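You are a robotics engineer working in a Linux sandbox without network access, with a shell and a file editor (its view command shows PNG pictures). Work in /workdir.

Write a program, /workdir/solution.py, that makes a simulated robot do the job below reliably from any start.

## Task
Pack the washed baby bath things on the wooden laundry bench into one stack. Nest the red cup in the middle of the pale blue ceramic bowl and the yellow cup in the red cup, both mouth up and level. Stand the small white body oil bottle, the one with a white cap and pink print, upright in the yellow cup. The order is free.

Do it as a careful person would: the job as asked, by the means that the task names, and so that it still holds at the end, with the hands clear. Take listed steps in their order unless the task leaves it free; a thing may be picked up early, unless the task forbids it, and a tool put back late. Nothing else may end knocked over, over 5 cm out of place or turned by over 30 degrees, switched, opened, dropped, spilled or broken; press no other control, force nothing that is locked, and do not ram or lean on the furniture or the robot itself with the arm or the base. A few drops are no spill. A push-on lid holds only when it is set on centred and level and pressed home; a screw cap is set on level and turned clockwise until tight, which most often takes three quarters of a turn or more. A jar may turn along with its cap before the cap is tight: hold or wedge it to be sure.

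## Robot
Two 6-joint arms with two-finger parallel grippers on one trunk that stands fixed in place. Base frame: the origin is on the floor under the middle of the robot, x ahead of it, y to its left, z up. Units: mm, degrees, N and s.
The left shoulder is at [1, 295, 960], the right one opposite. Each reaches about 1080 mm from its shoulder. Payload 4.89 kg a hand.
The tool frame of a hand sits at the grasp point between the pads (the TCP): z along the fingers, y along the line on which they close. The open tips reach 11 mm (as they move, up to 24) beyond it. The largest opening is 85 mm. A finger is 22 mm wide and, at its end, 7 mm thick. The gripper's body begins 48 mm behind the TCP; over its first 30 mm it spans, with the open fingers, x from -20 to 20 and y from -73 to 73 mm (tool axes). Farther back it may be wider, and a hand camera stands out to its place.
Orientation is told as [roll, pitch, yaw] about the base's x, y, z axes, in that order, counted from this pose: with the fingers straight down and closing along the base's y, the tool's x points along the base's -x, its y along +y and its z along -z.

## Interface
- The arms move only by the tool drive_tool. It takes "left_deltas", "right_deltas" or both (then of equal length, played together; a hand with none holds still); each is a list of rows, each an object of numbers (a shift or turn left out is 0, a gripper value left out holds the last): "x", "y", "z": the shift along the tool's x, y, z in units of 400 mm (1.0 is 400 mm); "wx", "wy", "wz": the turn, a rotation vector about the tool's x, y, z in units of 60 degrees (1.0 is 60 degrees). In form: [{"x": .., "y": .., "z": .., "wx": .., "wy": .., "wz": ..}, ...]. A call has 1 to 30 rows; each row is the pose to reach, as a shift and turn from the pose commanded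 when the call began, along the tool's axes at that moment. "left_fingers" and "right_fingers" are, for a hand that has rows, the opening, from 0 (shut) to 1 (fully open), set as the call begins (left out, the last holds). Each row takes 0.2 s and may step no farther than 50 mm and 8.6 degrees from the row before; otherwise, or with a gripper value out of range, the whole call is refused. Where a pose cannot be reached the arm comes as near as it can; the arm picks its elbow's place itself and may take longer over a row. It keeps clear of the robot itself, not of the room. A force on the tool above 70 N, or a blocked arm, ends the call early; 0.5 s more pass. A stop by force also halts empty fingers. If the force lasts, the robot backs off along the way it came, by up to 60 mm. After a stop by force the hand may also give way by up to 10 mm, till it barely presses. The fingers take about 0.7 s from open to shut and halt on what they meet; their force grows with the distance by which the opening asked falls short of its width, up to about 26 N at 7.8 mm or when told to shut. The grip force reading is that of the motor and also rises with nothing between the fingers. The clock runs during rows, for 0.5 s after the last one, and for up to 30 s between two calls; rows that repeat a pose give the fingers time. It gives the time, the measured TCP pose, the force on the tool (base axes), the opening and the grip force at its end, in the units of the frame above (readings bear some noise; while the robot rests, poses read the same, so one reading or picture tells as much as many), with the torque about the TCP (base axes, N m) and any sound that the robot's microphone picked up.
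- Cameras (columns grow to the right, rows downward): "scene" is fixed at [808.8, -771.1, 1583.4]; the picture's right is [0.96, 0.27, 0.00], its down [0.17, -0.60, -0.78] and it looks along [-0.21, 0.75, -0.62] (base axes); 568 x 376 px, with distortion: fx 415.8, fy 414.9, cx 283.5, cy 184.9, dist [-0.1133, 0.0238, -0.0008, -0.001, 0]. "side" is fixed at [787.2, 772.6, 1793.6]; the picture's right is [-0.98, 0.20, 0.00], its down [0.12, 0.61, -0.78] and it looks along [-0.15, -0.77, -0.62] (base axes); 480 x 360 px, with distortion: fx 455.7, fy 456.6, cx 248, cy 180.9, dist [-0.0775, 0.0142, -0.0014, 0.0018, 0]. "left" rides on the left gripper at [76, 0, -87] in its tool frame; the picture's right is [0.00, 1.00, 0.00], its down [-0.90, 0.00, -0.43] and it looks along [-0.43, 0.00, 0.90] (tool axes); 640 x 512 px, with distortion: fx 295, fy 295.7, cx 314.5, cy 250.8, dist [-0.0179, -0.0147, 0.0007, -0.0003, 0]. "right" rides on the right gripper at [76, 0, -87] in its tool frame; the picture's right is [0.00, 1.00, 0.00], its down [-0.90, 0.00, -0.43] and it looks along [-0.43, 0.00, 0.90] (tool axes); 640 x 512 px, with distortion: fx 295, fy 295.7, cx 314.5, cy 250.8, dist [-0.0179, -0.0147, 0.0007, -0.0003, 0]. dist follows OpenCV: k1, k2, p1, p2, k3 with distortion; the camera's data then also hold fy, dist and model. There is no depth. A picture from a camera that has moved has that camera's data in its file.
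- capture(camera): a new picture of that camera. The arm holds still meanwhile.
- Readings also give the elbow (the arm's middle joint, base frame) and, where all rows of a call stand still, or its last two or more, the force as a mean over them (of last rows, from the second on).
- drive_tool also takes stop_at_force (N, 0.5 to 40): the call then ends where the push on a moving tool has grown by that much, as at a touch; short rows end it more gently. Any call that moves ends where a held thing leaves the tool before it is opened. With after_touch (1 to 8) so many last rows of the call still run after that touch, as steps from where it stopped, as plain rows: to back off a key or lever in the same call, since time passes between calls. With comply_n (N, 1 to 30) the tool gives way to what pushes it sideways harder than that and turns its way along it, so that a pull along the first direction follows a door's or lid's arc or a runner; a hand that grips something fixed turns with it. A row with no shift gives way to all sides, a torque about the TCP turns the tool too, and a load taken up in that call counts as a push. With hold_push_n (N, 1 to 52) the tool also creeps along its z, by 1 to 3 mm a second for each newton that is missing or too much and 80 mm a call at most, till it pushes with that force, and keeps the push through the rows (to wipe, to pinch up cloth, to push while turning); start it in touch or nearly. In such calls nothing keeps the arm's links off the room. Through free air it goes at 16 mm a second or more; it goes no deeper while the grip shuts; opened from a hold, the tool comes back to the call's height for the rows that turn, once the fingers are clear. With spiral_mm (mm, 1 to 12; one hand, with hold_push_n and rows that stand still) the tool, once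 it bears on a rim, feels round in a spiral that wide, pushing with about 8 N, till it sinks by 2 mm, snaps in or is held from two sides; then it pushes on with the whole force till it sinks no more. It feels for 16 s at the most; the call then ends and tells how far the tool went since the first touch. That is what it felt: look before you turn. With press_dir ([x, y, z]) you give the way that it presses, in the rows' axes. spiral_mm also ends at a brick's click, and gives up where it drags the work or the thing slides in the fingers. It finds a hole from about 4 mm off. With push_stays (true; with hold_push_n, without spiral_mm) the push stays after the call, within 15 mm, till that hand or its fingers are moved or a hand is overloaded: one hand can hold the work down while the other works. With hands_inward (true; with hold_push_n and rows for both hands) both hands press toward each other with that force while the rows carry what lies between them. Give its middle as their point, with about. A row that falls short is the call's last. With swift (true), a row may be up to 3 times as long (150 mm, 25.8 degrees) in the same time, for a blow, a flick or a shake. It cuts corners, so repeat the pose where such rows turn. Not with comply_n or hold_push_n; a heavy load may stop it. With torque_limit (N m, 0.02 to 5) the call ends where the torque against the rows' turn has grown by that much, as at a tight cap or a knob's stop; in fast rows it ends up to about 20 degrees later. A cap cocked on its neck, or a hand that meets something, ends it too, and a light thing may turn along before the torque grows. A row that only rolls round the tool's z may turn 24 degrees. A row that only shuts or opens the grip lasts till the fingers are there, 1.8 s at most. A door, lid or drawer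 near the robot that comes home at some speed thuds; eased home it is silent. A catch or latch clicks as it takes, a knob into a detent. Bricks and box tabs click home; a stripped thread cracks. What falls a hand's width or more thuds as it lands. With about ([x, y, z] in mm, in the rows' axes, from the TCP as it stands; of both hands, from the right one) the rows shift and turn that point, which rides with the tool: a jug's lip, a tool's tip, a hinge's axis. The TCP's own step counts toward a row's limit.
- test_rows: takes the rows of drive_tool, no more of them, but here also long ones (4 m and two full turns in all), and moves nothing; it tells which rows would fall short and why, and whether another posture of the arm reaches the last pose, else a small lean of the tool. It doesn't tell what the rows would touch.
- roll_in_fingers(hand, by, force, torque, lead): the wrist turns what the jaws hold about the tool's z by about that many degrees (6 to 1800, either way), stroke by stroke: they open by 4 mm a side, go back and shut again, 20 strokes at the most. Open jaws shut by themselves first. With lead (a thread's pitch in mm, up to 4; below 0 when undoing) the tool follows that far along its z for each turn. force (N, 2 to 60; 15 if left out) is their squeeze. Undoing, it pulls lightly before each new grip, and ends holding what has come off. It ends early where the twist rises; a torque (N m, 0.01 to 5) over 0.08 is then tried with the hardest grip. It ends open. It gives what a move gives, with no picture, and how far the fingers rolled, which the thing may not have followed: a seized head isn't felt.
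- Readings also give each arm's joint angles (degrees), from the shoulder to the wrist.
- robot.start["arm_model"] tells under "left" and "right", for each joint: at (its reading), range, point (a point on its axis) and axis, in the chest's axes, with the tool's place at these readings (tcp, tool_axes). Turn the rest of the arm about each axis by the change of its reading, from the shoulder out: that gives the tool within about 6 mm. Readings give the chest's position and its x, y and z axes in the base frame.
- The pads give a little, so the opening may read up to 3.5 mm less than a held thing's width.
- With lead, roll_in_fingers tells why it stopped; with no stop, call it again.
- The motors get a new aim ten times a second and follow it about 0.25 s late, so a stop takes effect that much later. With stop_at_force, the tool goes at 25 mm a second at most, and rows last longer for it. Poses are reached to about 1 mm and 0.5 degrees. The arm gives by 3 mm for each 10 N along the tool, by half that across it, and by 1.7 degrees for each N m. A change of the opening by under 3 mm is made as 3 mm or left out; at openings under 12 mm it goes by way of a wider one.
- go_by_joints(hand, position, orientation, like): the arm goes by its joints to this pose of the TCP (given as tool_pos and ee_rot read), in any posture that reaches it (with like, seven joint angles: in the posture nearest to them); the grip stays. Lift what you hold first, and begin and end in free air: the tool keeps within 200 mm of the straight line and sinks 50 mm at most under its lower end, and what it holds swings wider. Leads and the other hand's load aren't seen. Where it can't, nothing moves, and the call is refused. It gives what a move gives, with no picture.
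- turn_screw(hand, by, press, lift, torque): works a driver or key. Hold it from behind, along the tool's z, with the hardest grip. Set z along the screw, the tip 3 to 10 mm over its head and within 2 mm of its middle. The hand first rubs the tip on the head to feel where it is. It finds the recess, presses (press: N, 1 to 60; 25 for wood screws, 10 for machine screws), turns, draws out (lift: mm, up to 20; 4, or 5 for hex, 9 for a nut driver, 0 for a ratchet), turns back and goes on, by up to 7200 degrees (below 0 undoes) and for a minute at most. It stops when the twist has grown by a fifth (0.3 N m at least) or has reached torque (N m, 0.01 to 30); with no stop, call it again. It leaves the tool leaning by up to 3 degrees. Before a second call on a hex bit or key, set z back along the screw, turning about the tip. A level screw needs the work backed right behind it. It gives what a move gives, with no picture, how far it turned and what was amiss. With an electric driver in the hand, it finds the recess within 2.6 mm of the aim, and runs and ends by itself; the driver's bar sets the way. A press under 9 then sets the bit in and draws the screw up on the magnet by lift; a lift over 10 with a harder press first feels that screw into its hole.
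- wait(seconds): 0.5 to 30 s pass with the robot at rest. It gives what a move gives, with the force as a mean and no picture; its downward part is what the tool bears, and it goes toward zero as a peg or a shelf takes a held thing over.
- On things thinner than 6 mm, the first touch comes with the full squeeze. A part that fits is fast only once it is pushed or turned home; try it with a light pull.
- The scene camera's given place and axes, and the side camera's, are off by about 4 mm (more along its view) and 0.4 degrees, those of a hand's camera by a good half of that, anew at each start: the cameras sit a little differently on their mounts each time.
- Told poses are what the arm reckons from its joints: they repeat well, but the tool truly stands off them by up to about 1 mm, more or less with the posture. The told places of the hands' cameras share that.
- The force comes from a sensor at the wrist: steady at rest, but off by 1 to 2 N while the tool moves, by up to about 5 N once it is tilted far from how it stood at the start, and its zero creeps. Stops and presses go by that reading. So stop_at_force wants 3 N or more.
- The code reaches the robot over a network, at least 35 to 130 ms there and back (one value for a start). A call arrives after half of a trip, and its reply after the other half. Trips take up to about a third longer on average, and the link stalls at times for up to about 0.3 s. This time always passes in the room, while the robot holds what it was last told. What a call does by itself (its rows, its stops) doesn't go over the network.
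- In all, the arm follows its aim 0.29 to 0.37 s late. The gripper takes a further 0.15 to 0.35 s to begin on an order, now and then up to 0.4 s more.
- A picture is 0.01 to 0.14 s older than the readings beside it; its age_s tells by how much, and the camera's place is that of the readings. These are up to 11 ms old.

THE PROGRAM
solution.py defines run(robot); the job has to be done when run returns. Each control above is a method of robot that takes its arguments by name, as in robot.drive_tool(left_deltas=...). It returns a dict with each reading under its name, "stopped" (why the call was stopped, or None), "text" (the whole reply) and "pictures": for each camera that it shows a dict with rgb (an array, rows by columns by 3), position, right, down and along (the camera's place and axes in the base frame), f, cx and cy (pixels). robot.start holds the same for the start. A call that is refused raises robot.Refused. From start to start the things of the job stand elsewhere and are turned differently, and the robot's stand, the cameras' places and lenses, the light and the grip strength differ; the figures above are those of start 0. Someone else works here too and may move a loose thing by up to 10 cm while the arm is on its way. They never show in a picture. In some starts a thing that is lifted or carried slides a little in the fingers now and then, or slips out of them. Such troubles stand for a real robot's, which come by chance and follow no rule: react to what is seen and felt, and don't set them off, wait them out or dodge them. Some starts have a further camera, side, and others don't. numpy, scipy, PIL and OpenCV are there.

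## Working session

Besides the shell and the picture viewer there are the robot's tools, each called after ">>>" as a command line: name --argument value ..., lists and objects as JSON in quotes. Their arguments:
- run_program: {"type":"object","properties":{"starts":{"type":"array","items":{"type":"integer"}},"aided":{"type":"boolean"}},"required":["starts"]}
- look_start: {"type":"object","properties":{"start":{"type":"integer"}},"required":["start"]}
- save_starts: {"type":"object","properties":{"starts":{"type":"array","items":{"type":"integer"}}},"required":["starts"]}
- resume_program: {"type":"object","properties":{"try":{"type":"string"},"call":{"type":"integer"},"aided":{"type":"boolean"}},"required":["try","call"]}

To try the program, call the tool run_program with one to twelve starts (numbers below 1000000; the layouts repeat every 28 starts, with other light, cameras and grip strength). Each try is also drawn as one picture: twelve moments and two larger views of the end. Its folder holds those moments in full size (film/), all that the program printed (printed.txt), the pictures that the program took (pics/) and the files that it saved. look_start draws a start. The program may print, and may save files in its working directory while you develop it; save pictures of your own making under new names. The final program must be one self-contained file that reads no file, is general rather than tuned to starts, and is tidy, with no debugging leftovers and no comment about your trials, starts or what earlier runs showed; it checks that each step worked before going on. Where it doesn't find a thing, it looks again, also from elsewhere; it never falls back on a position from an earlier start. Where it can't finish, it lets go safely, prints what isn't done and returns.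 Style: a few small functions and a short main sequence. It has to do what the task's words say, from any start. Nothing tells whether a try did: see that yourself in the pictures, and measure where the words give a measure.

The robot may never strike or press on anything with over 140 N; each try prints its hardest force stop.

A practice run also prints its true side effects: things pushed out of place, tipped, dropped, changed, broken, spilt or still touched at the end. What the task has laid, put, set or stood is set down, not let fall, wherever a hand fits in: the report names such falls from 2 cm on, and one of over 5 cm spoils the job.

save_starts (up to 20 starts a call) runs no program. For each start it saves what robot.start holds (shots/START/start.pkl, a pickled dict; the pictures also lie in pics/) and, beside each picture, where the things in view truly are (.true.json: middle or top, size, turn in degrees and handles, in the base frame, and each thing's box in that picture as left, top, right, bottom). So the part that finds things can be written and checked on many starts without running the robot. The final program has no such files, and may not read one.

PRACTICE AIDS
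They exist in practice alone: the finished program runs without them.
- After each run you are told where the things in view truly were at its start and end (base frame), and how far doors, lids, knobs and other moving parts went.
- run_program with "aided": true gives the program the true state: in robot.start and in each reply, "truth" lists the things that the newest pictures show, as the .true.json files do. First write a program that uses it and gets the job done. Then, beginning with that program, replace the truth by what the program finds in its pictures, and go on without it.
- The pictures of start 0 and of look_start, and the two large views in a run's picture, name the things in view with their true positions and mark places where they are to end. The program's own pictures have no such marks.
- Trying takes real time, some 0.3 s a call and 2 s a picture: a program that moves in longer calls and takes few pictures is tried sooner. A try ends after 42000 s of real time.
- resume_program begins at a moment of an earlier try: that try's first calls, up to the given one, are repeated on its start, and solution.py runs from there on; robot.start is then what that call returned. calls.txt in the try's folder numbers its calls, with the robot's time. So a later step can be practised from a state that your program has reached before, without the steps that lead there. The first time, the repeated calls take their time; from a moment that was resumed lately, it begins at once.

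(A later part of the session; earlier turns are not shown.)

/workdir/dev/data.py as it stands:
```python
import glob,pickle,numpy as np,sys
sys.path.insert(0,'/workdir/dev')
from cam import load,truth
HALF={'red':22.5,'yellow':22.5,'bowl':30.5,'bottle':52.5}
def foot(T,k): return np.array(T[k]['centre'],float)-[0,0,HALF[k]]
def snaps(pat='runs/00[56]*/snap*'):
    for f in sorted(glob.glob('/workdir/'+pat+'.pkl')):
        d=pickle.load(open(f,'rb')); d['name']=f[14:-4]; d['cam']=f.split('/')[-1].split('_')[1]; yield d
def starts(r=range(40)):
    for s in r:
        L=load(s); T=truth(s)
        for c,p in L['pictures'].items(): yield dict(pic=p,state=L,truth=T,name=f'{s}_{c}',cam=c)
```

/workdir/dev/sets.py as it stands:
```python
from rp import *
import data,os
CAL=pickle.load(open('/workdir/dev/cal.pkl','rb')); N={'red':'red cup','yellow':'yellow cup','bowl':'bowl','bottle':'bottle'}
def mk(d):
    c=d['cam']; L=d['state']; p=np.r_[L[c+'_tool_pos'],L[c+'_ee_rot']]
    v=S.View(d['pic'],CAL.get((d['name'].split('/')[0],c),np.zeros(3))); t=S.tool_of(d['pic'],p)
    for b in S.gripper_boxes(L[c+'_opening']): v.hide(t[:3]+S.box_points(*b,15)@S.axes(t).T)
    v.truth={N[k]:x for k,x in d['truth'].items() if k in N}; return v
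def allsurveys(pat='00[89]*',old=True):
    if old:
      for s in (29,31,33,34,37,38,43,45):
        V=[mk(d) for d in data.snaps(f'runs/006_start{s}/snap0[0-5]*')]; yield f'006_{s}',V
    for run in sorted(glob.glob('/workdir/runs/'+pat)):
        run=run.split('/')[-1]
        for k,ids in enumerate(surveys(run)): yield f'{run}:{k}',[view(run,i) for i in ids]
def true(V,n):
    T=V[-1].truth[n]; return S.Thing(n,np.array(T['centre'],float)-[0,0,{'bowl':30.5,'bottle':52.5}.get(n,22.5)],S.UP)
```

>>> run_program --starts '[178,180,186,187,188,189,190,191,192,193,194,195]' --aided true

```text
start 178: the program ran to its end; ended at 158 s after 73 calls; force stops 0; side effects: none; picture: runs/018_start178/film.png
truly, at the start (base frame, mm): stacking cup middle [913.0, 160.0, 923.0], turned 0.0 degrees; rinse bowl middle [777.0, 107.0, 930.0], turned 161.0 degrees; stacking cup middle [746.0, -49.0, 923.0], turned 157.0 degrees; travel bottle middle [916.0, 82.0, 952.0], turned -151.0 degrees; yellow cup top [746.0, -49.0, 904.0], turned 157.0 degrees; leather shoe middle [794.0, 372.0, 949.0], turned 2.0 degrees
truly, at the end (base frame, mm): stacking cup middle [776.0, 107.0, 927.0], turned -55.0 degrees; rinse bowl middle [777.0, 108.0, 930.0], turned 162.0 degrees; stacking cup middle [776.0, 107.0, 931.0], turned 169.0 degrees; travel bottle middle [777.0, 105.0, 964.0], turned -147.0 degrees; yellow cup top [776.0, 107.0, 912.0], turned 169.0 degrees
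truly, parts that move: battery tester button slides from 0 (shut) to 3 (open) mm: -0 at the start, -0 to -0 on the way, -0 at the end; tester slot spring slides from 0 (shut) to 4 (open) mm: -0 at the start, -0 to -0 on the way, -0 at the end; polishing brush turns from 0 (shut) to 360 (open) degrees: -0 at the start, -0 to -0 on the way, -0 at the end; battery charger switch slides from 0 (shut) to 12 (open) mm: 0 at the start, 0 to 0 on the way, 0 at the end; detector test button slides from 0 (shut) to 3 (open) mm: -0 at the start, -0 to -0 on the way, -0 at the end; detector battery lid turns from 0 (shut) to 105 (open) degrees: -0 at the start, -0 to -0 on the way, -0 at the end; charger left slot spring slides from 0 (shut) to 4 (open) mm: -0 at the start, -0 to -0 on the way, -0 at the end; charger right slot spring slides from 0 (shut) to 4 (open) mm: -0 at the start, -0 to -0 on the way, -0 at the end
The stack is complete.

start 180: the program ran to its end; ended at 600 s after 242 calls; force stops 0; side effects: none; picture: runs/018_start180/film.png
truly, at the start (base frame, mm): stacking cup middle [863.0, 110.0, 923.0], turned 0.0 degrees; rinse bowl middle [695.0, 61.0, 930.0], turned 40.0 degrees; stacking cup middle [712.0, -216.0, 923.0], turned -44.0 degrees; travel bottle middle [668.0, -67.0, 952.0], turned 163.0 degrees; yellow cup top [712.0, -216.0, 904.0], turned -44.0 degrees; travel bottle cap middle [668.0, -67.0, 999.0], turned 163.0 degrees; leather shoe middle [744.0, 322.0, 949.0], turned 2.0 degrees; leather shoe middle [851.0, 312.0, 949.0], turned 2.0 degrees
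truly, at the end (base frame, mm): stacking cup middle [696.0, 60.0, 927.0], turned -66.0 degrees; rinse bowl middle [695.0, 60.0, 930.0], turned 40.0 degrees; stacking cup middle [696.0, 60.0, 931.0], turned -25.0 degrees; travel bottle middle [694.0, 60.0, 964.0], turned -127.0 degrees; yellow cup top [696.0, 60.0, 912.0], turned -25.0 degrees; leather shoe middle [744.0, 322.0, 949.0], turned 2.0 degrees
truly, parts that move: polishing brush turns from 0 (shut) to 360 (open) degrees: -0 at the start, -0 to -0 on the way, -0 at the end; battery tester button slides from 0 (shut) to 3 (open) mm: -0 at the start, -0 to -0 on the way, -0 at the end; tester slot spring slides from 0 (shut) to 4 (open) mm: -0 at the start, -0 to -0 on the way, -0 at the end; battery charger switch slides from 0 (shut) to 12 (open) mm: 0 at the start, 0 to 0 on the way, 0 at the end; charger left slot spring slides from 0 (shut) to 4 (open) mm: -0 at the start, -0 to -0 on the way, -0 at the end; shoe polisher switch slides from 0 (shut) to 12 (open) mm: 0 at the start, 0 to 0 on the way, 0 at the end; detector test button slides from 0 (shut) to 3 (open) mm: -0 at the start, -0 to -0 on the way, -0 at the end; detector battery lid turns from 0 (shut) to 105 (open) degrees: -0 at the start, -0 to -0 on the way, -0 at the end
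Looking again: the yellow cup is not seated in the red cup.
Looking again: the bottle is not where it was.
Looking again: the yellow cup is not seated in the red cup.
Looking again: the bottle is not where it was.
Looking again: the bottle is not where it was.
Looking again: the yellow cup is not seated in the red cup.
Looking again: the bottle is not where it was.
The stack is complete.

start 186: the program ran to its end; ended at 179 s after 77 calls; force stops 0; side effects: none; picture: runs/018_start186/film.png
truly, at the start (base frame, mm): stacking cup middle [913.0, 160.0, 923.0], turned 0.0 degrees; rinse bowl middle [736.0, 109.0, 930.0], turned 25.0 degrees; stacking cup middle [715.0, -230.0, 923.0], turned 164.0 degrees; travel bottle middle [878.0, 13.0, 952.0], turned 37.0 degrees; yellow cup top [715.0, -230.0, 904.0], turned 164.0 degrees
truly, at the end (base frame, mm): stacking cup middle [737.0, 109.0, 927.0], turned 57.0 degrees; rinse bowl middle [736.0, 108.0, 930.0], turned 25.0 degrees; stacking cup middle [737.0, 110.0, 931.0], turned -156.0 degrees; travel bottle middle [739.0, 111.0, 964.0], turned 42.0 degrees; yellow cup top [737.0, 110.0, 912.0], turned -156.0 degrees
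truly, parts that move: battery tester button slides from 0 (shut) to 3 (open) mm: -0 at the start, -0 to -0 on the way, -0 at the end; polishing brush turns from 0 (shut) to 360 (open) degrees: -0 at the start, -0 to -0 on the way, -0 at the end; battery charger switch slides from 0 (shut) to 12 (open) mm: 0 at the start, 0 to 0 on the way, 0 at the end; tester slot spring slides from 0 (shut) to 4 (open) mm: -0 at the start, -0 to -0 on the way, -0 at the end; detector test button slides from 0 (shut) to 3 (open) mm: -0 at the start, -0 to -0 on the way, -0 at the end; detector battery lid turns from 0 (shut) to 105 (open) degrees: -0 at the start, -0 to -0 on the way, -0 at the end; shoe polisher switch slides from 0 (shut) to 12 (open) mm: 0 at the start, 0 to 0 on the way, 0 at the end; charger left slot spring slides from 0 (shut) to 4 (open) mm: -0 at the start, -0 to -0 on the way, -0 at the end
The stack is complete.

start 187: the program ran to its end; ended at 223 s after 95 calls; force stops 0; side effects: none; picture: runs/018_start187/film.png
truly, at the start (base frame, mm): stacking cup middle [863.0, 110.0, 923.0], turned 0.0 degrees; rinse bowl middle [737.0, -11.0, 930.0], turned -71.0 degrees; stacking cup middle [678.0, -313.0, 923.0], turned 59.0 degrees; travel bottle middle [952.0, 38.0, 952.0], turned 31.0 degrees; yellow cup top [678.0, -313.0, 904.0], turned 59.0 degrees
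truly, at the end (base frame, mm): stacking cup middle [736.0, -11.0, 927.0], turned -109.0 degrees; rinse bowl middle [737.0, -11.0, 930.0], turned -71.0 degrees; stacking cup middle [736.0, -12.0, 931.0], turned 74.0 degrees; travel bottle middle [736.0, -12.0, 964.0], turned 21.0 degrees; yellow cup top [736.0, -12.0, 912.0], turned 74.0 degrees; leather shoe middle [744.0, 322.0, 949.0], turned 2.0 degrees
truly, parts that move: polishing brush turns from 0 (shut) to 360 (open) degrees: -0 at the start, -0 to -0 on the way, -0 at the end; battery tester button slides from 0 (shut) to 3 (open) mm: -0 at the start, -0 to -0 on the way, -0 at the end; tester slot spring slides from 0 (shut) to 4 (open) mm: -0 at the start, -0 to -0 on the way, -0 at the end; battery charger switch slides from 0 (shut) to 12 (open) mm: 0 at the start, 0 to 0 on the way, 0 at the end; charger left slot spring slides from 0 (shut) to 4 (open) mm: -0 at the start, -0 to -0 on the way, -0 at the end; shoe polisher switch slides from 0 (shut) to 12 (open) mm: 0 at the start, 0 to 0 on the way, 0 at the end; detector test button slides from 0 (shut) to 3 (open) mm: -0 at the start, -0 to -0 on the way, -0 at the end; detector battery lid turns from 0 (shut) to 105 (open) degrees: -0 at the start, -0 to -0 on the way, -0 at the end
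Looking again: the red cup is not where it was.
The stack is complete.

start 188: the program ran to its end; ended at 168 s after 75 calls; force stops 0; side effects: none; picture: runs/018_start188/film.png
truly, at the start (base frame, mm): stacking cup middle [913.0, 110.0, 923.0], turned 0.0 degrees; rinse bowl middle [764.0, 2.0, 930.0], turned 50.0 degrees; stacking cup middle [707.0, -251.0, 923.0], turned -1.0 degrees; travel bottle middle [916.0, -34.0, 952.0], turned -74.0 degrees; yellow cup top [707.0, -251.0, 904.0], turned -1.0 degrees
truly, at the end (base frame, mm): stacking cup middle [763.0, 1.0, 927.0], turned -75.0 degrees; rinse bowl middle [763.0, 2.0, 930.0], turned 50.0 degrees; stacking cup middle [763.0, 1.0, 931.0], turned 31.0 degrees; travel bottle middle [763.0, 2.0, 964.0], turned -79.0 degrees; yellow cup top [763.0, 1.0, 912.0], turned 31.0 degrees
truly, parts that move: battery tester button slides from 0 (shut) to 3 (open) mm: -0 at the start, -0 to -0 on the way, -0 at the end; polishing brush turns from 0 (shut) to 360 (open) degrees: -0 at the start, -0 to -0 on the way, -0 at the end; tester slot spring slides from 0 (shut) to 4 (open) mm: -0 at the start, -0 to -0 on the way, -0 at the end; detector test button slides from 0 (shut) to 3 (open) mm: -0 at the start, -0 to -0 on the way, -0 at the end; detector battery lid turns from 0 (shut) to 105 (open) degrees: -0 at the start, -0 to -0 on the way, -0 at the end; battery charger switch slides from 0 (shut) to 12 (open) mm: 0 at the start, 0 to 0 on the way, 0 at the end; shoe polisher switch slides from 0 (shut) to 12 (open) mm: 0 at the start, 0 to 0 on the way, 0 at the end; charger left slot spring slides from 0 (shut) to 4 (open) mm: -0 at the start, -0 to -0 on the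 way, -0 at the end
The stack is complete.

start 189: the program ran to its end; ended at 169 s after 77 calls; force stops 0; side effects: none; picture: runs/018_start189/film.png
truly, at the start (base frame, mm): stacking cup middle [883.0, 6.0, 923.0], turned 56.0 degrees; rinse bowl middle [703.0, -85.0, 930.0], turned 169.0 degrees; stacking cup middle [701.0, -253.0, 923.0], turned -12.0 degrees; travel bottle middle [794.0, 102.0, 952.0], turned 171.0 degrees; yellow cup top [701.0, -253.0, 904.0], turned -12.0 degrees; travel bottle cap middle [794.0, 102.0, 999.0], turned 171.0 degrees; leather shoe middle [744.0, 322.0, 949.0], turned 2.0 degrees
truly, at the end (base frame, mm): stacking cup middle [703.0, -83.0, 927.0], turned 44.0 degrees; rinse bowl middle [703.0, -84.0, 930.0], turned 169.0 degrees; stacking cup middle [703.0, -83.0, 931.0], turned 4.0 degrees; travel bottle middle [703.0, -81.0, 964.0], turned 151.0 degrees; yellow cup top [703.0, -83.0, 912.0], turned 4.0 degrees; leather shoe middle [744.0, 322.0, 949.0], turned 2.0 degrees
truly, parts that move: polishing brush turns from 0 (shut) to 360 (open) degrees: -0 at the start, -0 to -0 on the way, -0 at the end; battery tester button slides from 0 (shut) to 3 (open) mm: -0 at the start, -0 to -0 on the way, -0 at the end; tester slot spring slides from 0 (shut) to 4 (open) mm: -0 at the start, -0 to -0 on the way, -0 at the end; battery charger switch slides from 0 (shut) to 12 (open) mm: 0 at the start, 0 to 0 on the way, 0 at the end; shoe polisher switch slides from 0 (shut) to 12 (open) mm: 0 at the start, 0 to 0 on the way, 0 at the end; detector test button slides from 0 (shut) to 3 (open) mm: -0 at the start, -0 to -0 on the way, -0 at the end; detector battery lid turns from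 0 (shut) to 105 (open) degrees: -0 at the start, -0 to -0 on the way, -0 at the end; charger right slot spring slides from 0 (shut) to 4 (open) mm: -0 at the start, -0 to -0 on the way, -0 at the end
The stack is complete.

start 190: the program ran to its end; ended at 159 s after 74 calls; force stops 0; side effects: none; picture: runs/018_start190/film.png
truly, at the start (base frame, mm): stacking cup middle [871.0, 39.0, 923.0], turned 96.0 degrees; rinse bowl middle [708.0, 32.0, 930.0], turned -40.0 degrees; stacking cup middle [663.0, -275.0, 923.0], turned -58.0 degrees; travel bottle middle [674.0, -120.0, 952.0], turned -25.0 degrees; yellow cup top [663.0, -275.0, 904.0], turned -58.0 degrees; travel bottle cap middle [674.0, -120.0, 999.0], turned -25.0 degrees; alkaline battery middle [810.0, -255.0, 911.0], turned -90.0 degrees; rechargeable battery middle [810.0, -310.0, 911.0], turned -90.0 degrees; tester slot spring middle [826.0, -180.0, 926.0], slid to -0.0 (shut 0.0, open 4.0)
truly, at the end (base frame, mm): stacking cup middle [709.0, 31.0, 927.0], turned 98.0 degrees; rinse bowl middle [708.0, 31.0, 930.0], turned -40.0 degrees; stacking cup middle [709.0, 31.0, 931.0], turned -28.0 degrees; travel bottle middle [708.0, 29.0, 964.0], turned -11.0 degrees; yellow cup top [709.0, 31.0, 912.0], turned -28.0 degrees; leather shoe middle [744.0, 322.0, 949.0], turned 2.0 degrees
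truly, parts that move: tester slot spring slides from 0 (shut) to 4 (open) mm: -0 at the start, -0 to -0 on the way, -0 at the end; polishing brush turns from 0 (shut) to 360 (open) degrees: -0 at the start, -0 to -0 on the way, -0 at the end; battery tester button slides from 0 (shut) to 3 (open) mm: -0 at the start, -0 to -0 on the way, -0 at the end; battery charger switch slides from 0 (shut) to 12 (open) mm: 0 at the start, 0 to 0 on the way, 0 at the end; charger left slot spring slides from 0 (shut) to 4 (open) mm: -0 at the start, -0 to -0 on the way, -0 at the end; shoe polisher switch slides from 0 (shut) to 12 (open) mm: 0 at the start, 0 to 0 on the way, 0 at the end; detector test button slides from 0 (shut) to 3 (open) mm: -0 at the start, -0 to -0 on the way, -0 at the end; detector battery lid turns from 0 (shut) to 105 (open) degrees: -0 at the start, -0 to -0 on the way, -0 at the end
The stack is complete.

start 191: the program ran to its end; ended at 153 s after 73 calls; force stops 0; side effects: none; picture: runs/018_start191/film.png
truly, at the start (base frame, mm): stacking cup middle [886.0, -78.0, 923.0], turned 104.0 degrees; rinse bowl middle [690.0, -141.0, 930.0], turned -139.0 degrees; stacking cup middle [709.0, -361.0, 923.0], turned 17.0 degrees; travel bottle middle [886.0, -298.0, 952.0], turned 66.0 degrees; yellow cup top [709.0, -361.0, 904.0], turned 17.0 degrees
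truly, at the end (base frame, mm): stacking cup middle [691.0, -141.0, 927.0], turned 98.0 degrees; rinse bowl middle [690.0, -141.0, 930.0], turned -139.0 degrees; stacking cup middle [692.0, -141.0, 931.0], turned 44.0 degrees; travel bottle middle [692.0, -141.0, 964.0], turned 82.0 degrees; yellow cup top [692.0, -141.0, 912.0], turned 44.0 degrees
truly, parts that move: polishing brush turns from 0 (shut) to 360 (open) degrees: -0 at the start, -0 to -0 on the way, -0 at the end; shoe polisher switch slides from 0 (shut) to 12 (open) mm: 0 at the start, 0 to 0 on the way, 0 at the end; battery charger switch slides from 0 (shut) to 12 (open) mm: 0 at the start, 0 to 0 on the way, 0 at the end; tester slot spring slides from 0 (shut) to 4 (open) mm: -0 at the start, -0 to -0 on the way, -0 at the end; battery tester button slides from 0 (shut) to 3 (open) mm: -0 at the start, -0 to -0 on the way, -0 at the end; detector test button slides from 0 (shut) to 3 (open) mm: -0 at the start, -0 to -0 on the way, -0 at the end; detector battery lid turns from 0 (shut) to 105 (open) degrees: -0 at the start, -0 to -0 on the way, -0 at the end; charger left slot spring slides from 0 (shut) to 4 (open) mm: -0 at the start, -0 to -0 on the way, -0 at the end
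The stack is complete.

start 192: the program ran to its end; ended at 215 s after 95 calls; force stops 0; side effects: none; picture: runs/018_start192/film.png
truly, at the start (base frame, mm): stacking cup middle [863.0, 160.0, 923.0], turned 0.0 degrees; rinse bowl middle [716.0, 47.0, 930.0], turned 48.0 degrees; stacking cup middle [669.0, -188.0, 923.0], turned -42.0 degrees; travel bottle middle [999.0, 114.0, 952.0], turned -145.0 degrees; yellow cup top [669.0, -188.0, 904.0], turned -42.0 degrees
truly, at the end (base frame, mm): stacking cup middle [718.0, 48.0, 927.0], turned -16.0 degrees; rinse bowl middle [716.0, 47.0, 930.0], turned 47.0 degrees; stacking cup middle [717.0, 48.0, 931.0], turned -21.0 degrees; travel bottle middle [716.0, 48.0, 964.0], turned -141.0 degrees; yellow cup top [717.0, 48.0, 912.0], turned -21.0 degrees; leather shoe middle [744.0, 372.0, 949.0], turned 2.0 degrees
truly, parts that move: battery tester button slides from 0 (shut) to 3 (open) mm: -0 at the start, -0 to -0 on the way, -0 at the end; tester slot spring slides from 0 (shut) to 4 (open) mm: -0 at the start, -0 to -0 on the way, -0 at the end; battery charger switch slides from 0 (shut) to 12 (open) mm: 0 at the start, 0 to 0 on the way, 0 at the end; polishing brush turns from 0 (shut) to 360 (open) degrees: -0 at the start, -0 to -0 on the way, -0 at the end; detector test button slides from 0 (shut) to 3 (open) mm: -0 at the start, -0 to -0 on the way, -0 at the end; detector battery lid turns from 0 (shut) to 105 (open) degrees: -0 at the start, -0 to -0 on the way, -0 at the end; shoe polisher switch slides from 0 (shut) to 12 (open) mm: 0 at the start, 0 to 0 on the way, 0 at the end; hand vacuum power button slides from 0 (shut) to 2 (open) mm: -0 at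 the start, -0 to -0 on the way, -0 at the end
Looking again: the red cup is not where it was.
The stack is complete.

start 193: the program ran to its end; ended at 162 s after 75 calls; force stops 0; side effects: none; picture: runs/018_start193/film.png
truly, at the start (base frame, mm): stacking cup middle [724.0, 159.0, 923.0], turned -48.0 degrees; rinse bowl middle [738.0, 31.0, 930.0], turned 176.0 degrees; stacking cup middle [704.0, -174.0, 923.0], turned -178.0 degrees; travel bottle middle [991.0, -97.0, 952.0], turned 100.0 degrees; yellow cup top [704.0, -174.0, 904.0], turned -178.0 degrees; alkaline battery middle [810.0, -205.0, 911.0], turned -90.0 degrees; rechargeable battery middle [810.0, -260.0, 911.0], turned -90.0 degrees; tester slot spring middle [826.0, -130.0, 926.0], slid to -0.0 (shut 0.0, open 4.0); battery tray middle [810.0, -260.0, 906.0], turned -90.0 degrees; rechargeable battery middle [810.0, -315.0, 911.0], turned -90.0 degrees; battery tester button middle [836.0, -82.0, 921.0], slid to -0.0 (shut 0.0, open 3.0); battery tester middle [852.0, -100.0, 915.0], turned -90.0 degrees
truly, at the end (base frame, mm): stacking cup middle [739.0, 31.0, 927.0], turned -13.0 degrees; rinse bowl middle [738.0, 31.0, 930.0], turned 176.0 degrees; stacking cup middle [739.0, 31.0, 931.0], turned -156.0 degrees; travel bottle middle [739.0, 30.0, 964.0], turned 110.0 degrees; yellow cup top [739.0, 31.0, 912.0], turned -156.0 degrees; leather shoe middle [744.0, 372.0, 949.0], turned 2.0 degrees
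truly, parts that move: tester slot spring slides from 0 (shut) to 4 (open) mm: -0 at the start, -0 to -0 on the way, -0 at the end; battery tester button slides from 0 (shut) to 3 (open) mm: -0 at the start, -0 to -0 on the way, -0 at the end; battery charger switch slides from 0 (shut) to 12 (open) mm: 0 at the start, 0 to 0 on the way, 0 at the end; polishing brush turns from 0 (shut) to 360 (open) degrees: -0 at the start, -0 to -0 on the way, -0 at the end; charger left slot spring slides from 0 (shut) to 4 (open) mm: -0 at the start, -0 to -0 on the way, -0 at the end; charger right slot spring slides from 0 (shut) to 4 (open) mm: -0 at the start, -0 to -0 on the way, -0 at the end; detector test button slides from 0 (shut) to 3 (open) mm: -0 at the start, -0 to -0 on the way, -0 at the end; detector battery lid turns from 0 (shut) to 105 (open) degrees: -0 at the start, -0 to -0 on the way, -0 at the end
The stack is complete.

start 194: the program ran to its end; ended at 214 s after 93 calls; force stops 0; side effects: none; picture: runs/018_start194/film.png
truly, at the start (base frame, mm): stacking cup middle [863.0, 110.0, 923.0], turned 0.0 degrees; rinse bowl middle [692.0, 49.0, 930.0], turned -145.0 degrees; stacking cup middle [664.0, -147.0, 923.0], turned -151.0 degrees; travel bottle middle [913.0, -37.0, 952.0], turned 65.0 degrees; yellow cup top [664.0, -147.0, 904.0], turned -151.0 degrees
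truly, at the end (base frame, mm): stacking cup middle [693.0, 49.0, 927.0], turned -95.0 degrees; rinse bowl middle [692.0, 49.0, 930.0], turned -145.0 degrees; stacking cup middle [693.0, 50.0, 931.0], turned -131.0 degrees; travel bottle middle [693.0, 51.0, 964.0], turned 75.0 degrees; yellow cup top [693.0, 50.0, 912.0], turned -131.0 degrees; leather shoe middle [744.0, 322.0, 949.0], turned 2.0 degrees
truly, parts that move: polishing brush turns from 0 (shut) to 360 (open) degrees: -0 at the start, -0 to -0 on the way, -0 at the end; battery tester button slides from 0 (shut) to 3 (open) mm: -0 at the start, -0 to -0 on the way, -0 at the end; tester slot spring slides from 0 (shut) to 4 (open) mm: -0 at the start, -0 to -0 on the way, -0 at the end; battery charger switch slides from 0 (shut) to 12 (open) mm: 0 at the start, 0 to 0 on the way, 0 at the end; shoe polisher switch slides from 0 (shut) to 12 (open) mm: 0 at the start, 0 to 0 on the way, 0 at the end; charger left slot spring slides from 0 (shut) to 4 (open) mm: -0 at the start, -0 to -0 on the way, -0 at the end; detector test button slides from 0 (shut) to 3 (open) mm: -0 at the start, -0 to -0 on the way, -0 at the end; detector battery lid turns from 0 (shut) to 105 (open) degrees: -0 at the start, -0 to -0 on the way, -0 at the end
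Looking again: the red cup is not where it was.
The stack is complete.

start 195: the program ran to its end; ended at 207 s after 96 calls; force stops 0; side effects: none; picture: runs/018_start195/film.png
truly, at the start (base frame, mm): stacking cup middle [863.0, 60.0, 923.0], turned 0.0 degrees; rinse bowl middle [711.0, -23.0, 930.0], turned 10.0 degrees; stacking cup middle [713.0, -410.0, 923.0], turned 62.0 degrees; travel bottle middle [942.0, -243.0, 952.0], turned -91.0 degrees; yellow cup top [713.0, -410.0, 904.0], turned 62.0 degrees; leather shoe middle [744.0, 272.0, 949.0], turned 2.0 degrees
truly, at the end (base frame, mm): stacking cup middle [709.0, -21.0, 927.0], turned -59.0 degrees; rinse bowl middle [710.0, -22.0, 930.0], turned 10.0 degrees; stacking cup middle [710.0, -20.0, 931.0], turned 87.0 degrees; travel bottle middle [704.0, -24.0, 964.0], turned -87.0 degrees; yellow cup top [710.0, -20.0, 912.0], turned 87.0 degrees
truly, parts that move: polishing brush turns from 0 (shut) to 360 (open) degrees: -0 at the start, -0 to -0 on the way, -0 at the end; shoe polisher switch slides from 0 (shut) to 12 (open) mm: 0 at the start, 0 to 0 on the way, 0 at the end; battery charger switch slides from 0 (shut) to 12 (open) mm: 0 at the start, 0 to 0 on the way, 0 at the end; tester slot spring slides from 0 (shut) to 4 (open) mm: -0 at the start, -0 to -0 on the way, -0 at the end; battery tester button slides from 0 (shut) to 3 (open) mm: -0 at the start, -0 to -0 on the way, -0 at the end; detector test button slides from 0 (shut) to 3 (open) mm: -0 at the start, -0 to -0 on the way, -0 at the end; detector battery lid turns from 0 (shut) to 105 (open) degrees: -0 at the start, -0 to -0 on the way, -0 at the end; charger left slot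 spring slides from 0 (shut) to 4 (open) mm: -0 at the start, -0 to -0 on the way, -0 at the end
Looking again: the red cup is not where it was.
The stack is complete.
```

```bash
cd /workdir; grep -E '^(survey|plan_transfer|!!|lower|sight|watch_|mount|  +\*)|snap' runs/018_start180/log.txt | cut -c1-330 | head -120
```

```text
   1 snap00 left
mount_error [-0.8, 0.6, -3.6]
   2 snap01 right
mount_error [0.0, 0.2, 2.4]
   6 snap02 left
   8 snap03 left
   10 snap04 left
   13 snap05 right
   15 snap06 right
   17 snap07 right
survey (['bowl'], ['bowl@[694.0, 58.0, 930.0] tilt 0 sc 0.76 err [-1.5, -2.7, 0.5]', 'bottle@[667.0, -68.0, 955.0] tilt 0 sc 0.64 err [-0.8, -1.4, 0.5]', 'yellow cup@[711.0, -219.0, 922.0] tilt 0 sc 0.67 err [-1.2, -2.9, -0.5]', 'red cup@[861.0, 107.0, 922.0] tilt 0 sc 0.82 err [-2.0, -3.0, -0.5]'])
plan_transfer ('red cup', 'left', 4.6, [861.0, 107.0, 948.0, -0.0, -10.0, 50.0], None, 'grip', 45, -10.0, 'room', 18.4)
   21 snap08 left
sight red cup@[862.0, 109.0, 922.0] tilt 0 sc 0.84 err [-0.8, -1.4, -0.5]
   23 snap09 left
sight red cup@[863.0, 109.0, 922.0] tilt 0 sc 0.90 err [-0.4, -1.0, -0.5]
          * red cup [863.0, 110.0, 966.0, 0]
          * red cup [695.0, 58.0, 1012.0, 0]
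   27 snap10 left
watch_load red cup@[693.0, 58.0, 1013.0] tilt 0 sc 0.00 err [-1.6, -0.0, 0.6]
watch_stack ['bowl@[695.0, 60.0, 930.0] tilt 0 sc 0.74 err [-0.5, -1.5, 0.5]']
          * red cup [696.0, 60.0, 927.0, 0]
lower (True, 0.9, [694.0, 59.6, 952.1, 0.0, -10.0, -15.0])
   31 snap11 left
watch_stack ['bowl@[694.0, 59.0, 930.0] tilt 0 sc 0.79 err [-0.5, -0.9, 0.5]', 'red cup@[696.0, 58.0, 926.0] tilt 0 sc 0.88 err [-0.0, -1.8, -0.5]']
plan_transfer ('yellow cup', 'right', 0.3, [710.0, -219.0, 951.0, -0.0, -10.0, 10.0], None, 'grip', 45, -10.0, 'room', 40.3)
   36 snap12 right
sight yellow cup@[710.0, -217.0, 922.0] tilt 0 sc 0.68 err [-2.1, -0.6, -0.5]
   38 snap13 right
sight yellow cup@[710.0, -216.0, 922.0] tilt 0 sc 0.72 err [-1.9, -0.2, -0.5]
          * yellow cup [712.0, -216.0, 966.0, 1]
          * yellow cup [698.0, 60.0, 1012.0, 1]
   42 snap14 right
watch_load yellow cup@[696.0, 59.0, 1012.0] tilt 0 sc 0.00 err [-1.1, -1.2, -0.1]
watch_stack ['bowl@[693.0, 60.0, 930.0] tilt 0 sc 0.79 err [-1.6, 0.2, 0.5]', 'red cup@[694.0, 59.0, 926.0] tilt 0 sc 0.88 err [-1.6, -0.6, -0.5]']
          * yellow cup [696.0, 60.0, 939.0, 0]
lower (True, 8.9, [693.5, 58.9, 959.1, 0.0, -10.0, 30.0])
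          * yellow cup [696.0, 60.0, 931.0, 0]
   46 snap15 right
watch_stack ['bowl@[693.0, 60.0, 930.0] tilt 0 sc 0.74 err [-1.7, -0.1, 0.5]', 'red cup@[695.0, 59.0, 926.0] tilt 0 sc 0.79 err [-0.8, -0.6, -0.5]', 'yellow cup@[694.0, 59.0, 930.0] tilt 0 sc 0.75 err [-1.9, -0.8, -0.5]']
plan_transfer ('bottle', 'left', 1.4, [667.0, -68.0, 976.0, 0.0, 0.0, -30.0], None, 'grip', 68, 0.0, 'room', 25.4)
   51 snap16 left
sight bottle@[667.0, -68.0, 955.0] tilt 0 sc 0.64 err [-0.7, -1.4, 0.5]
   53 snap17 left
sight bottle@[668.0, -68.0, 955.0] tilt 0 sc 0.67 err [-0.4, -1.0, 0.5]
          * bottle [668.0, -67.0, 1032.0, 1]
          * bottle [694.0, 61.0, 1043.0, 0]
   57 snap18 left
watch_load bottle@[693.0, 60.0, 1045.0] tilt 0 sc 0.00 err [-0.7, -1.4, 0.7]
!! watch_stack the yellow cup is not seated in the red cup
!! place the yellow cup is not seated in the red cup
          * bottle [668.0, -68.0, 1032.0, 0]
          * bottle [668.0, -67.0, 953.0, 0]
lower (True, 0.2, [667.3, -68.4, 975.8, 0.0, 0.0, -30.0])
   65 snap19 left
   67 snap20 left
   69 snap21 left
   72 snap22 right
   74 snap23 right
   76 snap24 right
survey (['bowl', 'red cup', 'yellow cup'], ['bowl@[694.0, 57.0, 930.0] tilt 0 sc 0.84 err [-1.3, -2.9, 0.5]', 'red cup@[696.0, 57.0, 926.0] tilt 0 sc 0.58 err [-0.1, -3.3, -0.5]', 'yellow cup@[695.0, 57.0, 930.0] tilt 0 sc 0.76 err [-0.8, -3.2, -0.5]', 'bottle@[667.0, -69.0, 955.0] tilt 0 sc 0.67 err [-1.2, -1.7, 0.5]'])
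plan_transfer ('bottle', 'left', 1.6, [667.0, -69.0, 976.0, 0.0, 0.0, 0.0], None, 'grip', 68, 0.0, 'room', 22.3)
   80 snap25 left
!! sight the bottle is not where it was
!! pick the bottle is not where it was
   84 snap26 left
   86 snap27 left
   88 snap28 left
   91 snap29 right
   93 snap30 right
   95 snap31 right
survey (['bowl', 'red cup', 'yellow cup'], ['bowl@[693.0, 58.0, 930.0] tilt 0 sc 0.83 err [-1.7, -2.1, 0.5]', 'red cup@[695.0, 57.0, 926.0] tilt 0 sc 0.41 err [-0.8, -2.7, -0.5]', 'yellow cup@[695.0, 58.0, 930.0] tilt 0 sc 0.76 err [-1.1, -2.4, -0.5]', 'bottle@[667.0, -68.0, 955.0] tilt 0 sc 0.59 err [-1.3, -1.3, 0.5]'])
plan_transfer ('bottle', 'left', 1.7, [667.0, -68.0, 976.0, 0.0, 0.0, -60.0], None, 'grip', 68, 0.0, 'room', 29.1)
   99 snap32 left
sight bottle@[667.0, -68.0, 955.0] tilt 0 sc 0.64 err [-0.8, -1.3, 0.5]
   101 snap33 left
sight bottle@[668.0, -68.0, 955.0] tilt 0 sc 0.64 err [-0.4, -1.1, 0.5]
          * bottle [666.0, -68.0, 953.0, 0]
          * bottle [667.0, -68.0, 1032.0, 0]
          * bottle [695.0, 57.0, 1042.0, 1]
   105 snap34 left
watch_load bottle@[695.0, 58.0, 1045.0] tilt 0 sc 0.00 err [-0.0, 0.6, -0.4]
!! watch_stack the yellow cup is not seated in the red cup
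!! place the yellow cup is not seated in the red cup
          * bottle [666.0, -69.0, 1032.0, 0]
          * bottle [667.0, -68.0, 953.0, 0]
lower (True, -0.1, [667.2, -68.3, 975.8, 0.0, 0.0, -60.0])
   113 snap35 left
   115 snap36 left
   117 snap37 left
   120 snap38 right
   122 snap39 right
   124 snap40 right
survey (['bowl', 'red cup', 'yellow cup'], ['bowl@[693.0, 57.0, 930.0] tilt 0 sc 0.85 err [-1.7, -2.6, 0.5]', 'red cup@[695.0, 57.0, 926.0] tilt 0 sc 0.43 err [-0.6, -3.2, -0.5]', 'yellow cup@[695.0, 58.0, 930.0] tilt 0 sc 0.76 err [-1.1, -2.4, -0.5]', 'bottle@[665.0, -69.0, 955.0] tilt 0 sc 0.63 err [-1.6, -1.9, 0.5]'])
plan_transfer ('bottle', 'right', 0.0, [665.0, -69.0, 976.0, 0.0, 0.0, 20.0], None, 'grip', 68, 0.0, 'room', 28.7)
   128 snap41 right
!! sight the bottle is not where it was
!! pick the bottle is not where it was
   132 snap42 left
   134 snap43 left
   136 snap44 left
   139 snap45 right
   141 snap46 right
   143 snap47 right
survey (['bowl', 'red cup', 'yellow cup'], ['bowl@[693.0, 58.0, 930.0] tilt 0 sc 0.83 err [-1.7, -2.2, 0.5]', 'red cup@[696.0, 57.0, 926.0] tilt 0 sc 0.49 err [-0.3, -3.2, -0.5]', 'yellow cup@[695.0, 57.0, 930.0] tilt 0 sc 0.76 err [-1.0, -2.6, -0.5]', 'bottle@[666.0, -69.0, 955.0] tilt 0 sc 0.64 err [-1.1, -2.1, 0.5]'])
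plan_transfer ('bottle', 'left', 2.4, [666.0, -69.0, 976.0, 0.0, 0.0, 30.0], None, 'grip', 68, 0.0, 'room', 29.1)
   147 snap48 left
!! sight the bottle is not where it was
!! pick the bottle is not where it was
   151 snap49 left
   153 snap50 left
   155 snap51 left
   158 snap52 right
   160 snap53 right
   162 snap54 right
survey (['bowl', 'red cup', 'yellow cup'], ['bowl@[694.0, 57.0, 930.0] tilt 0 sc 0.79 err [-1.4, -2.6, 0.5]', 'red cup@[696.0, 57.0, 926.0] tilt 0 sc 0.57 err [-0.1, -3.3, -0.5]', 'yellow cup@[695.0, 57.0, 930.0] tilt 0 sc 0.75 err [-0.8, -3.0, -0.5]', 'bottle@[666.0, -69.0, 955.0] tilt 0 sc 0.65 err [-1.3, -1.9, 0.5]'])
plan_transfer ('bottle', 'left', 2.4, [666.0, -69.0, 976.0, 0.0, 0.0, -90.0], None, 'grip', 68, 0.0, 'room', 52.3)
   166 snap55 left
sight bottle@[666.0, -69.0, 955.0] tilt 0 sc 0.69 err [-0.7, -1.9, 0.5]
   168 snap56 left
```

```bash
cd /workdir/dev; cat rp.py; cat B.py
```

```text
import glob,pickle,numpy as np,cv2,re,ast,importlib,sys
import main as S
def snap(run,i):
    f=glob.glob(f'/workdir/runs/{run}/snap{i:02d}_*.pkl')[0]; d=pickle.load(open(f,'rb')); d['pic']['rgb']=cv2.imdecode(d['pic']['rgb'],1); d['cam']=f.split('_')[-1][:-4]; return d
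import functools
@functools.lru_cache(None)
def errors(run):
    out={}
    for i,h in enumerate(('left','right')):
        d=snap(run,i); L=d['state']; out[h]=S.mount_error(d['pic'],np.r_[L[h+'_tool_pos'],L[h+'_ee_rot']],L[h+'_opening'])
    return out
def errors_logged(run): return dict(zip(('left','right'),[np.array(ast.literal_eval(x)) for x in re.findall(r'mount_error (.*)',open(f'/workdir/runs/{run}/log.txt').read())]))
def view(run,i):
    d=snap(run,i); c=d['cam']; L=d['state']
    if c not in S.SIDE: return S.View(d['pic'])
    p=np.r_[L[c+'_tool_pos'],L[c+'_ee_rot']]; v=S.View(d['pic'],errors(run)[c]); t=S.tool_of(d['pic'],p)
    for b in S.gripper_boxes(L[c+'_opening']): v.hide(t[:3]+S.box_points(*b,15)@S.axes(t).T)
    v.truth=d['truth']; v.pose=p; v.hand=c; return v
def surveys(run):
    out=[]; last=[]
    for l in open(f'/workdir/runs/{run}/log.txt'):
        m=re.search(r'snap(\d+)',l)
        if m: last.append(int(m[1]))
        if l.startswith(('survey','!! survey the bowl')): out.append(last[-6:])
    return out
def mapimg(W,z=3):
    H=(W.field<0).sum(2)*5; im=cv2.applyColorMap(np.clip(H*1.1,0,255).astype(np.uint8),cv2.COLORMAP_TURBO); im[H==0]=0; im[W.bare]=90; im=cv2.resize(im,None,fx=z,fy=z,interpolation=0)
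    px=lambda p: tuple((((p[:2]-S.AREA[0])/5*z)[::-1]).astype(int).tolist())
    for x in W.things.values(): cv2.circle(im,px(x.middle),int(x.radius*z/5),(255,255,255),1)
    return im,px
def mont(ims,nc,name='m1.png'):
    H=max(i.shape[0] for i in ims);W=max(i.shape[1] for i in ims); ims=[np.pad(i,((0,H-i.shape[0]),(0,W-i.shape[1]),(0,0))) for i in ims]
    while len(ims)%nc: ims.append(ims[0]*0)
    cv2.imwrite('/workdir/dev/'+name,np.vstack([np.hstack(ims[i:i+nc]) for i in range(0,len(ims),nc)]))
def bgr(v): return v.rgb.astype(np.uint8)[...,::-1].copy()
if __name__=='__main__':
    mont([snap(sys.argv[1],int(i))['pic']['rgb'][...,::-1] for i in sys.argv[2].split(',')],3)
# combined benchmark: python B.py [c][s][f]  c: close looks, s: survey fits, f: full survey search
from sets import *
from b1 import events
from main import *
from multiprocessing import Pool
def pt(T,n): return np.array(T[n]['centre'])
def standing(T,n): return n in T and T[n]['tilt']<=2 and pt(T,n)[2]<=(954 if n==BOTTLE else 931 if n==BOWL else 924)
def nest_test(tag,vs,T,kind,out,held=None):
    b0=true(vs,BOWL); bowl=fit(replace(b0,foot=b0.foot+[2,-2,0]),vs,reach=5); out.append(((kind,BOWL,''),tag,bowl.score,apart(bowl,b0),0))
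    if len(vs)==1:
        riv=[fit(replace(b0,foot=b0.foot+r*np.array([np.cos(a),np.sin(a),0])),vs,reach=5) for a,r in zip(np.arange(8)*.785,[40,80]*4)]
        out.append(((kind,BOWL,'rival'),tag,max([x.score for x in riv if apart(x,b0)>8]+[0]),0,0))
    prev=bowl; ins=[n for n in STACK[1:] if n!=held and apart(true(vs,n),b0)<12 and T[n]['centre'][2]<{RED:929,YELLOW:933,BOTTLE:967}[n] and T[n]['tilt']<4]
    if any(n!=held and n not in ins and apart(true(vs,n),b0)<70 for n in STACK[1:]): return
    for n in STACK[1:]:
        if n==held: break
        t=fit(Thing(n,prev.foot+4*UP,UP),vs,nested=True,reach=4)
        if n not in ins: out.append(((kind,n,'absent'),tag,t.score,0,0)); break
        top=n==ins[-1]; out.append(((kind,n,'top' if top else 'under'),tag,t.score,apart(t,true(vs,n)),fit(t,vs,FREE,nested=True,reach=2).tilt if top else 0)); prev=t
def job(run):
    out=[]; rng=np.random.default_rng(0); tg=run[1:3]+'_'+run[9:]
    if 'c' in MODE:
        ev=list(events(run)); loads={i:n for k,n,i in ev if k=='load'}
        for kind,n,i in [e for e in ev if e[2]<45]:
            v=view(run,i); T=v.truth; tag=f'{tg}:{i}'
            if kind=='stack':
                if i in loads:
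                    if T[loads[i]]['tilt']>3 or v.pose[4]>26: continue
                    v.hide(true([v],loads[i]).rings())
                nest_test(tag,[v],T,'hover' if i in loads else 'after',out,loads.get(i))
            elif kind=='load':
                if T[n]['tilt']>2: continue
                t=true([v],n); x,y,z=axes(v.pose).T; F=np.array([[*y,0,0,0],[*x,0,0,0],[*z,0,0,0],[0,0,0,*y]])
                s=fit(t,[v],F[:1],reach=1.5); f=best([fit(replace(s,foot=s.foot+k*UP),[v],F,reach=4) for k in (7,0,-7,-14)],1)[0]
                out.append((('load',n,''),tag,f.score,np.linalg.norm((f.foot-t.foot)[:2]),f.tilt))
            elif standing(T,n):
                t=true([v],n)
                if np.linalg.norm((t.middle-v.pose[:3])[:2])>30: continue
                a=rng.uniform(0,7); tr=fit(replace(t,foot=t.foot+5*np.array([np.cos(a),np.sin(a),0])),[v],reach=5); riv=[0]
                for a in np.arange(6)*np.pi/3:
                    x0=replace(t,foot=t.foot+rng.uniform(45,90)*np.array([np.cos(a),np.sin(a),0])); x=fit(x0,[v],reach=5)
                    if apart(x,x0)<14: riv.append(x.score)
                out+=[(('sight',n,''),tag,tr.score,apart(tr,t),0),(('sight',n,'rival'),tag,max(riv),0,0)]
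    for k,ids in enumerate(surveys(run)[:5] if 's' in MODE or 'f' in MODE else []):
        if k==3 and run<'017': continue
        vs=[view(run,ids[i]) for i in (0,2,3,5)]; T=vs[-1].truth; tag=f'{tg}/{k}'
        if 's' in MODE: nest_test(tag,vs,T,'survey',out)
        if k==0:
            for n in STACK:
                if not standing(T,n): continue
                t=true(vs,n)
                if 'f' not in MODE: x=fit(replace(t,foot=t.foot+[3,-3,0]),vs); out.append((('loose',n,''),tag,x.score,apart(x,t),0)); continue
                found=search([posed(n)],vs,SLIDE)
                if n!=BOWL:
                    (_, low), (height, high) = SHAPES[n][0][0], SHAPES[n][0][-1]
                    found+=search([posed(n,90-np.degrees(max(high-low,0)/height),h) for h in range(0,360,30)],vs,SWIVEL,.2 if n==BOTTLE else .1)
                good=best([x for x in found if apart(x,t)<7 and x.tilt<1],1); bad=best([x for x in found if apart(x,t)>=7 or x.tilt>1],1)
                out+=[(('loose',n,''),tag,good[0].score if good else 0,apart(good[0],t) if good else 0,0),(('loose',n,'rival'),tag,bad[0].score if bad else 0,0,0)]
    return out
MODE=sys.argv[1]
if __name__=='__main__':
    cv2.setNumThreads(1); runs={}
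    for r in sorted(glob.glob('/workdir/runs/0*')):
        r=r.split('/')[-1]
        if r[:3]>='008' and r[:3] not in('013','014') and os.path.exists(f'/workdir/runs/{r}/snap07_right.pkl') and 'real' in open(f'/workdir/runs/{r}/log.txt').read()[-40:]: runs[r[9:]]=r
    runs=[r for r in runs.values() if len(sys.argv)<3 or re.search(sys.argv[2],r)]
    with Pool(2) as p: R=sum(p.map(job,runs,1),[])
    st={}
    for k,*x in R: st.setdefault(k,[]).append(x)
    print(len(runs),'runs')
    for k,X in sorted(st.items()):
        A=np.array([x[1:] for x in X],float); neg=k[2] in('rival','absent'); o=np.argsort(-A[:,0] if neg else A[:,0])
        s=f"{k[0]:6s} {k[1][:6]:6s} {k[2]:6s} n={len(X):3d} med {np.median(A[:,0]):.2f} p5 {np.percentile(A[:,0],95 if neg else 5):.2f} worst "+' '.join(f'{A[i,0]:.2f}({X[i][0]})' for i in o[:2])
        if not neg: i=A[:,1].argmax(); s+=f' | err {np.median(A[:,1]):.1f} {A[i,1]:.1f}({X[i][0]})'
        if A[:,2].any(): i=A[:,2].argmax(); s+=f' tilt {A[i,2]:.0f}({X[i][0]})'
        print(s)
```

```bash
cd /workdir/dev; python rp.py 018_start180 17,18,34,25,41,48; cat sets.py
```

```text
from rp import *
import data,os
CAL=pickle.load(open('/workdir/dev/cal.pkl','rb')); N={'red':'red cup','yellow':'yellow cup','bowl':'bowl','bottle':'bottle'}
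def mk(d):
    c=d['cam']; L=d['state']; p=np.r_[L[c+'_tool_pos'],L[c+'_ee_rot']]
    v=S.View(d['pic'],CAL.get((d['name'].split('/')[0],c),np.zeros(3))); t=S.tool_of(d['pic'],p)
    for b in S.gripper_boxes(L[c+'_opening']): v.hide(t[:3]+S.box_points(*b,15)@S.axes(t).T)
    v.truth={N[k]:x for k,x in d['truth'].items() if k in N}; return v
def allsurveys(pat='00[89]*',old=True):
    if old:
      for s in (29,31,33,34,37,38,43,45):
        V=[mk(d) for d in data.snaps(f'runs/006_start{s}/snap0[0-5]*')]; yield f'006_{s}',V
    for run in sorted(glob.glob('/workdir/runs/'+pat)):
        run=run.split('/')[-1]
        for k,ids in enumerate(surveys(run)): yield f'{run}:{k}',[view(run,i) for i in ids]
def true(V,n):
    T=V[-1].truth[n]; return S.Thing(n,np.array(T['centre'],float)-[0,0,{'bowl':30.5,'bottle':52.5}.get(n,22.5)],S.UP)
```

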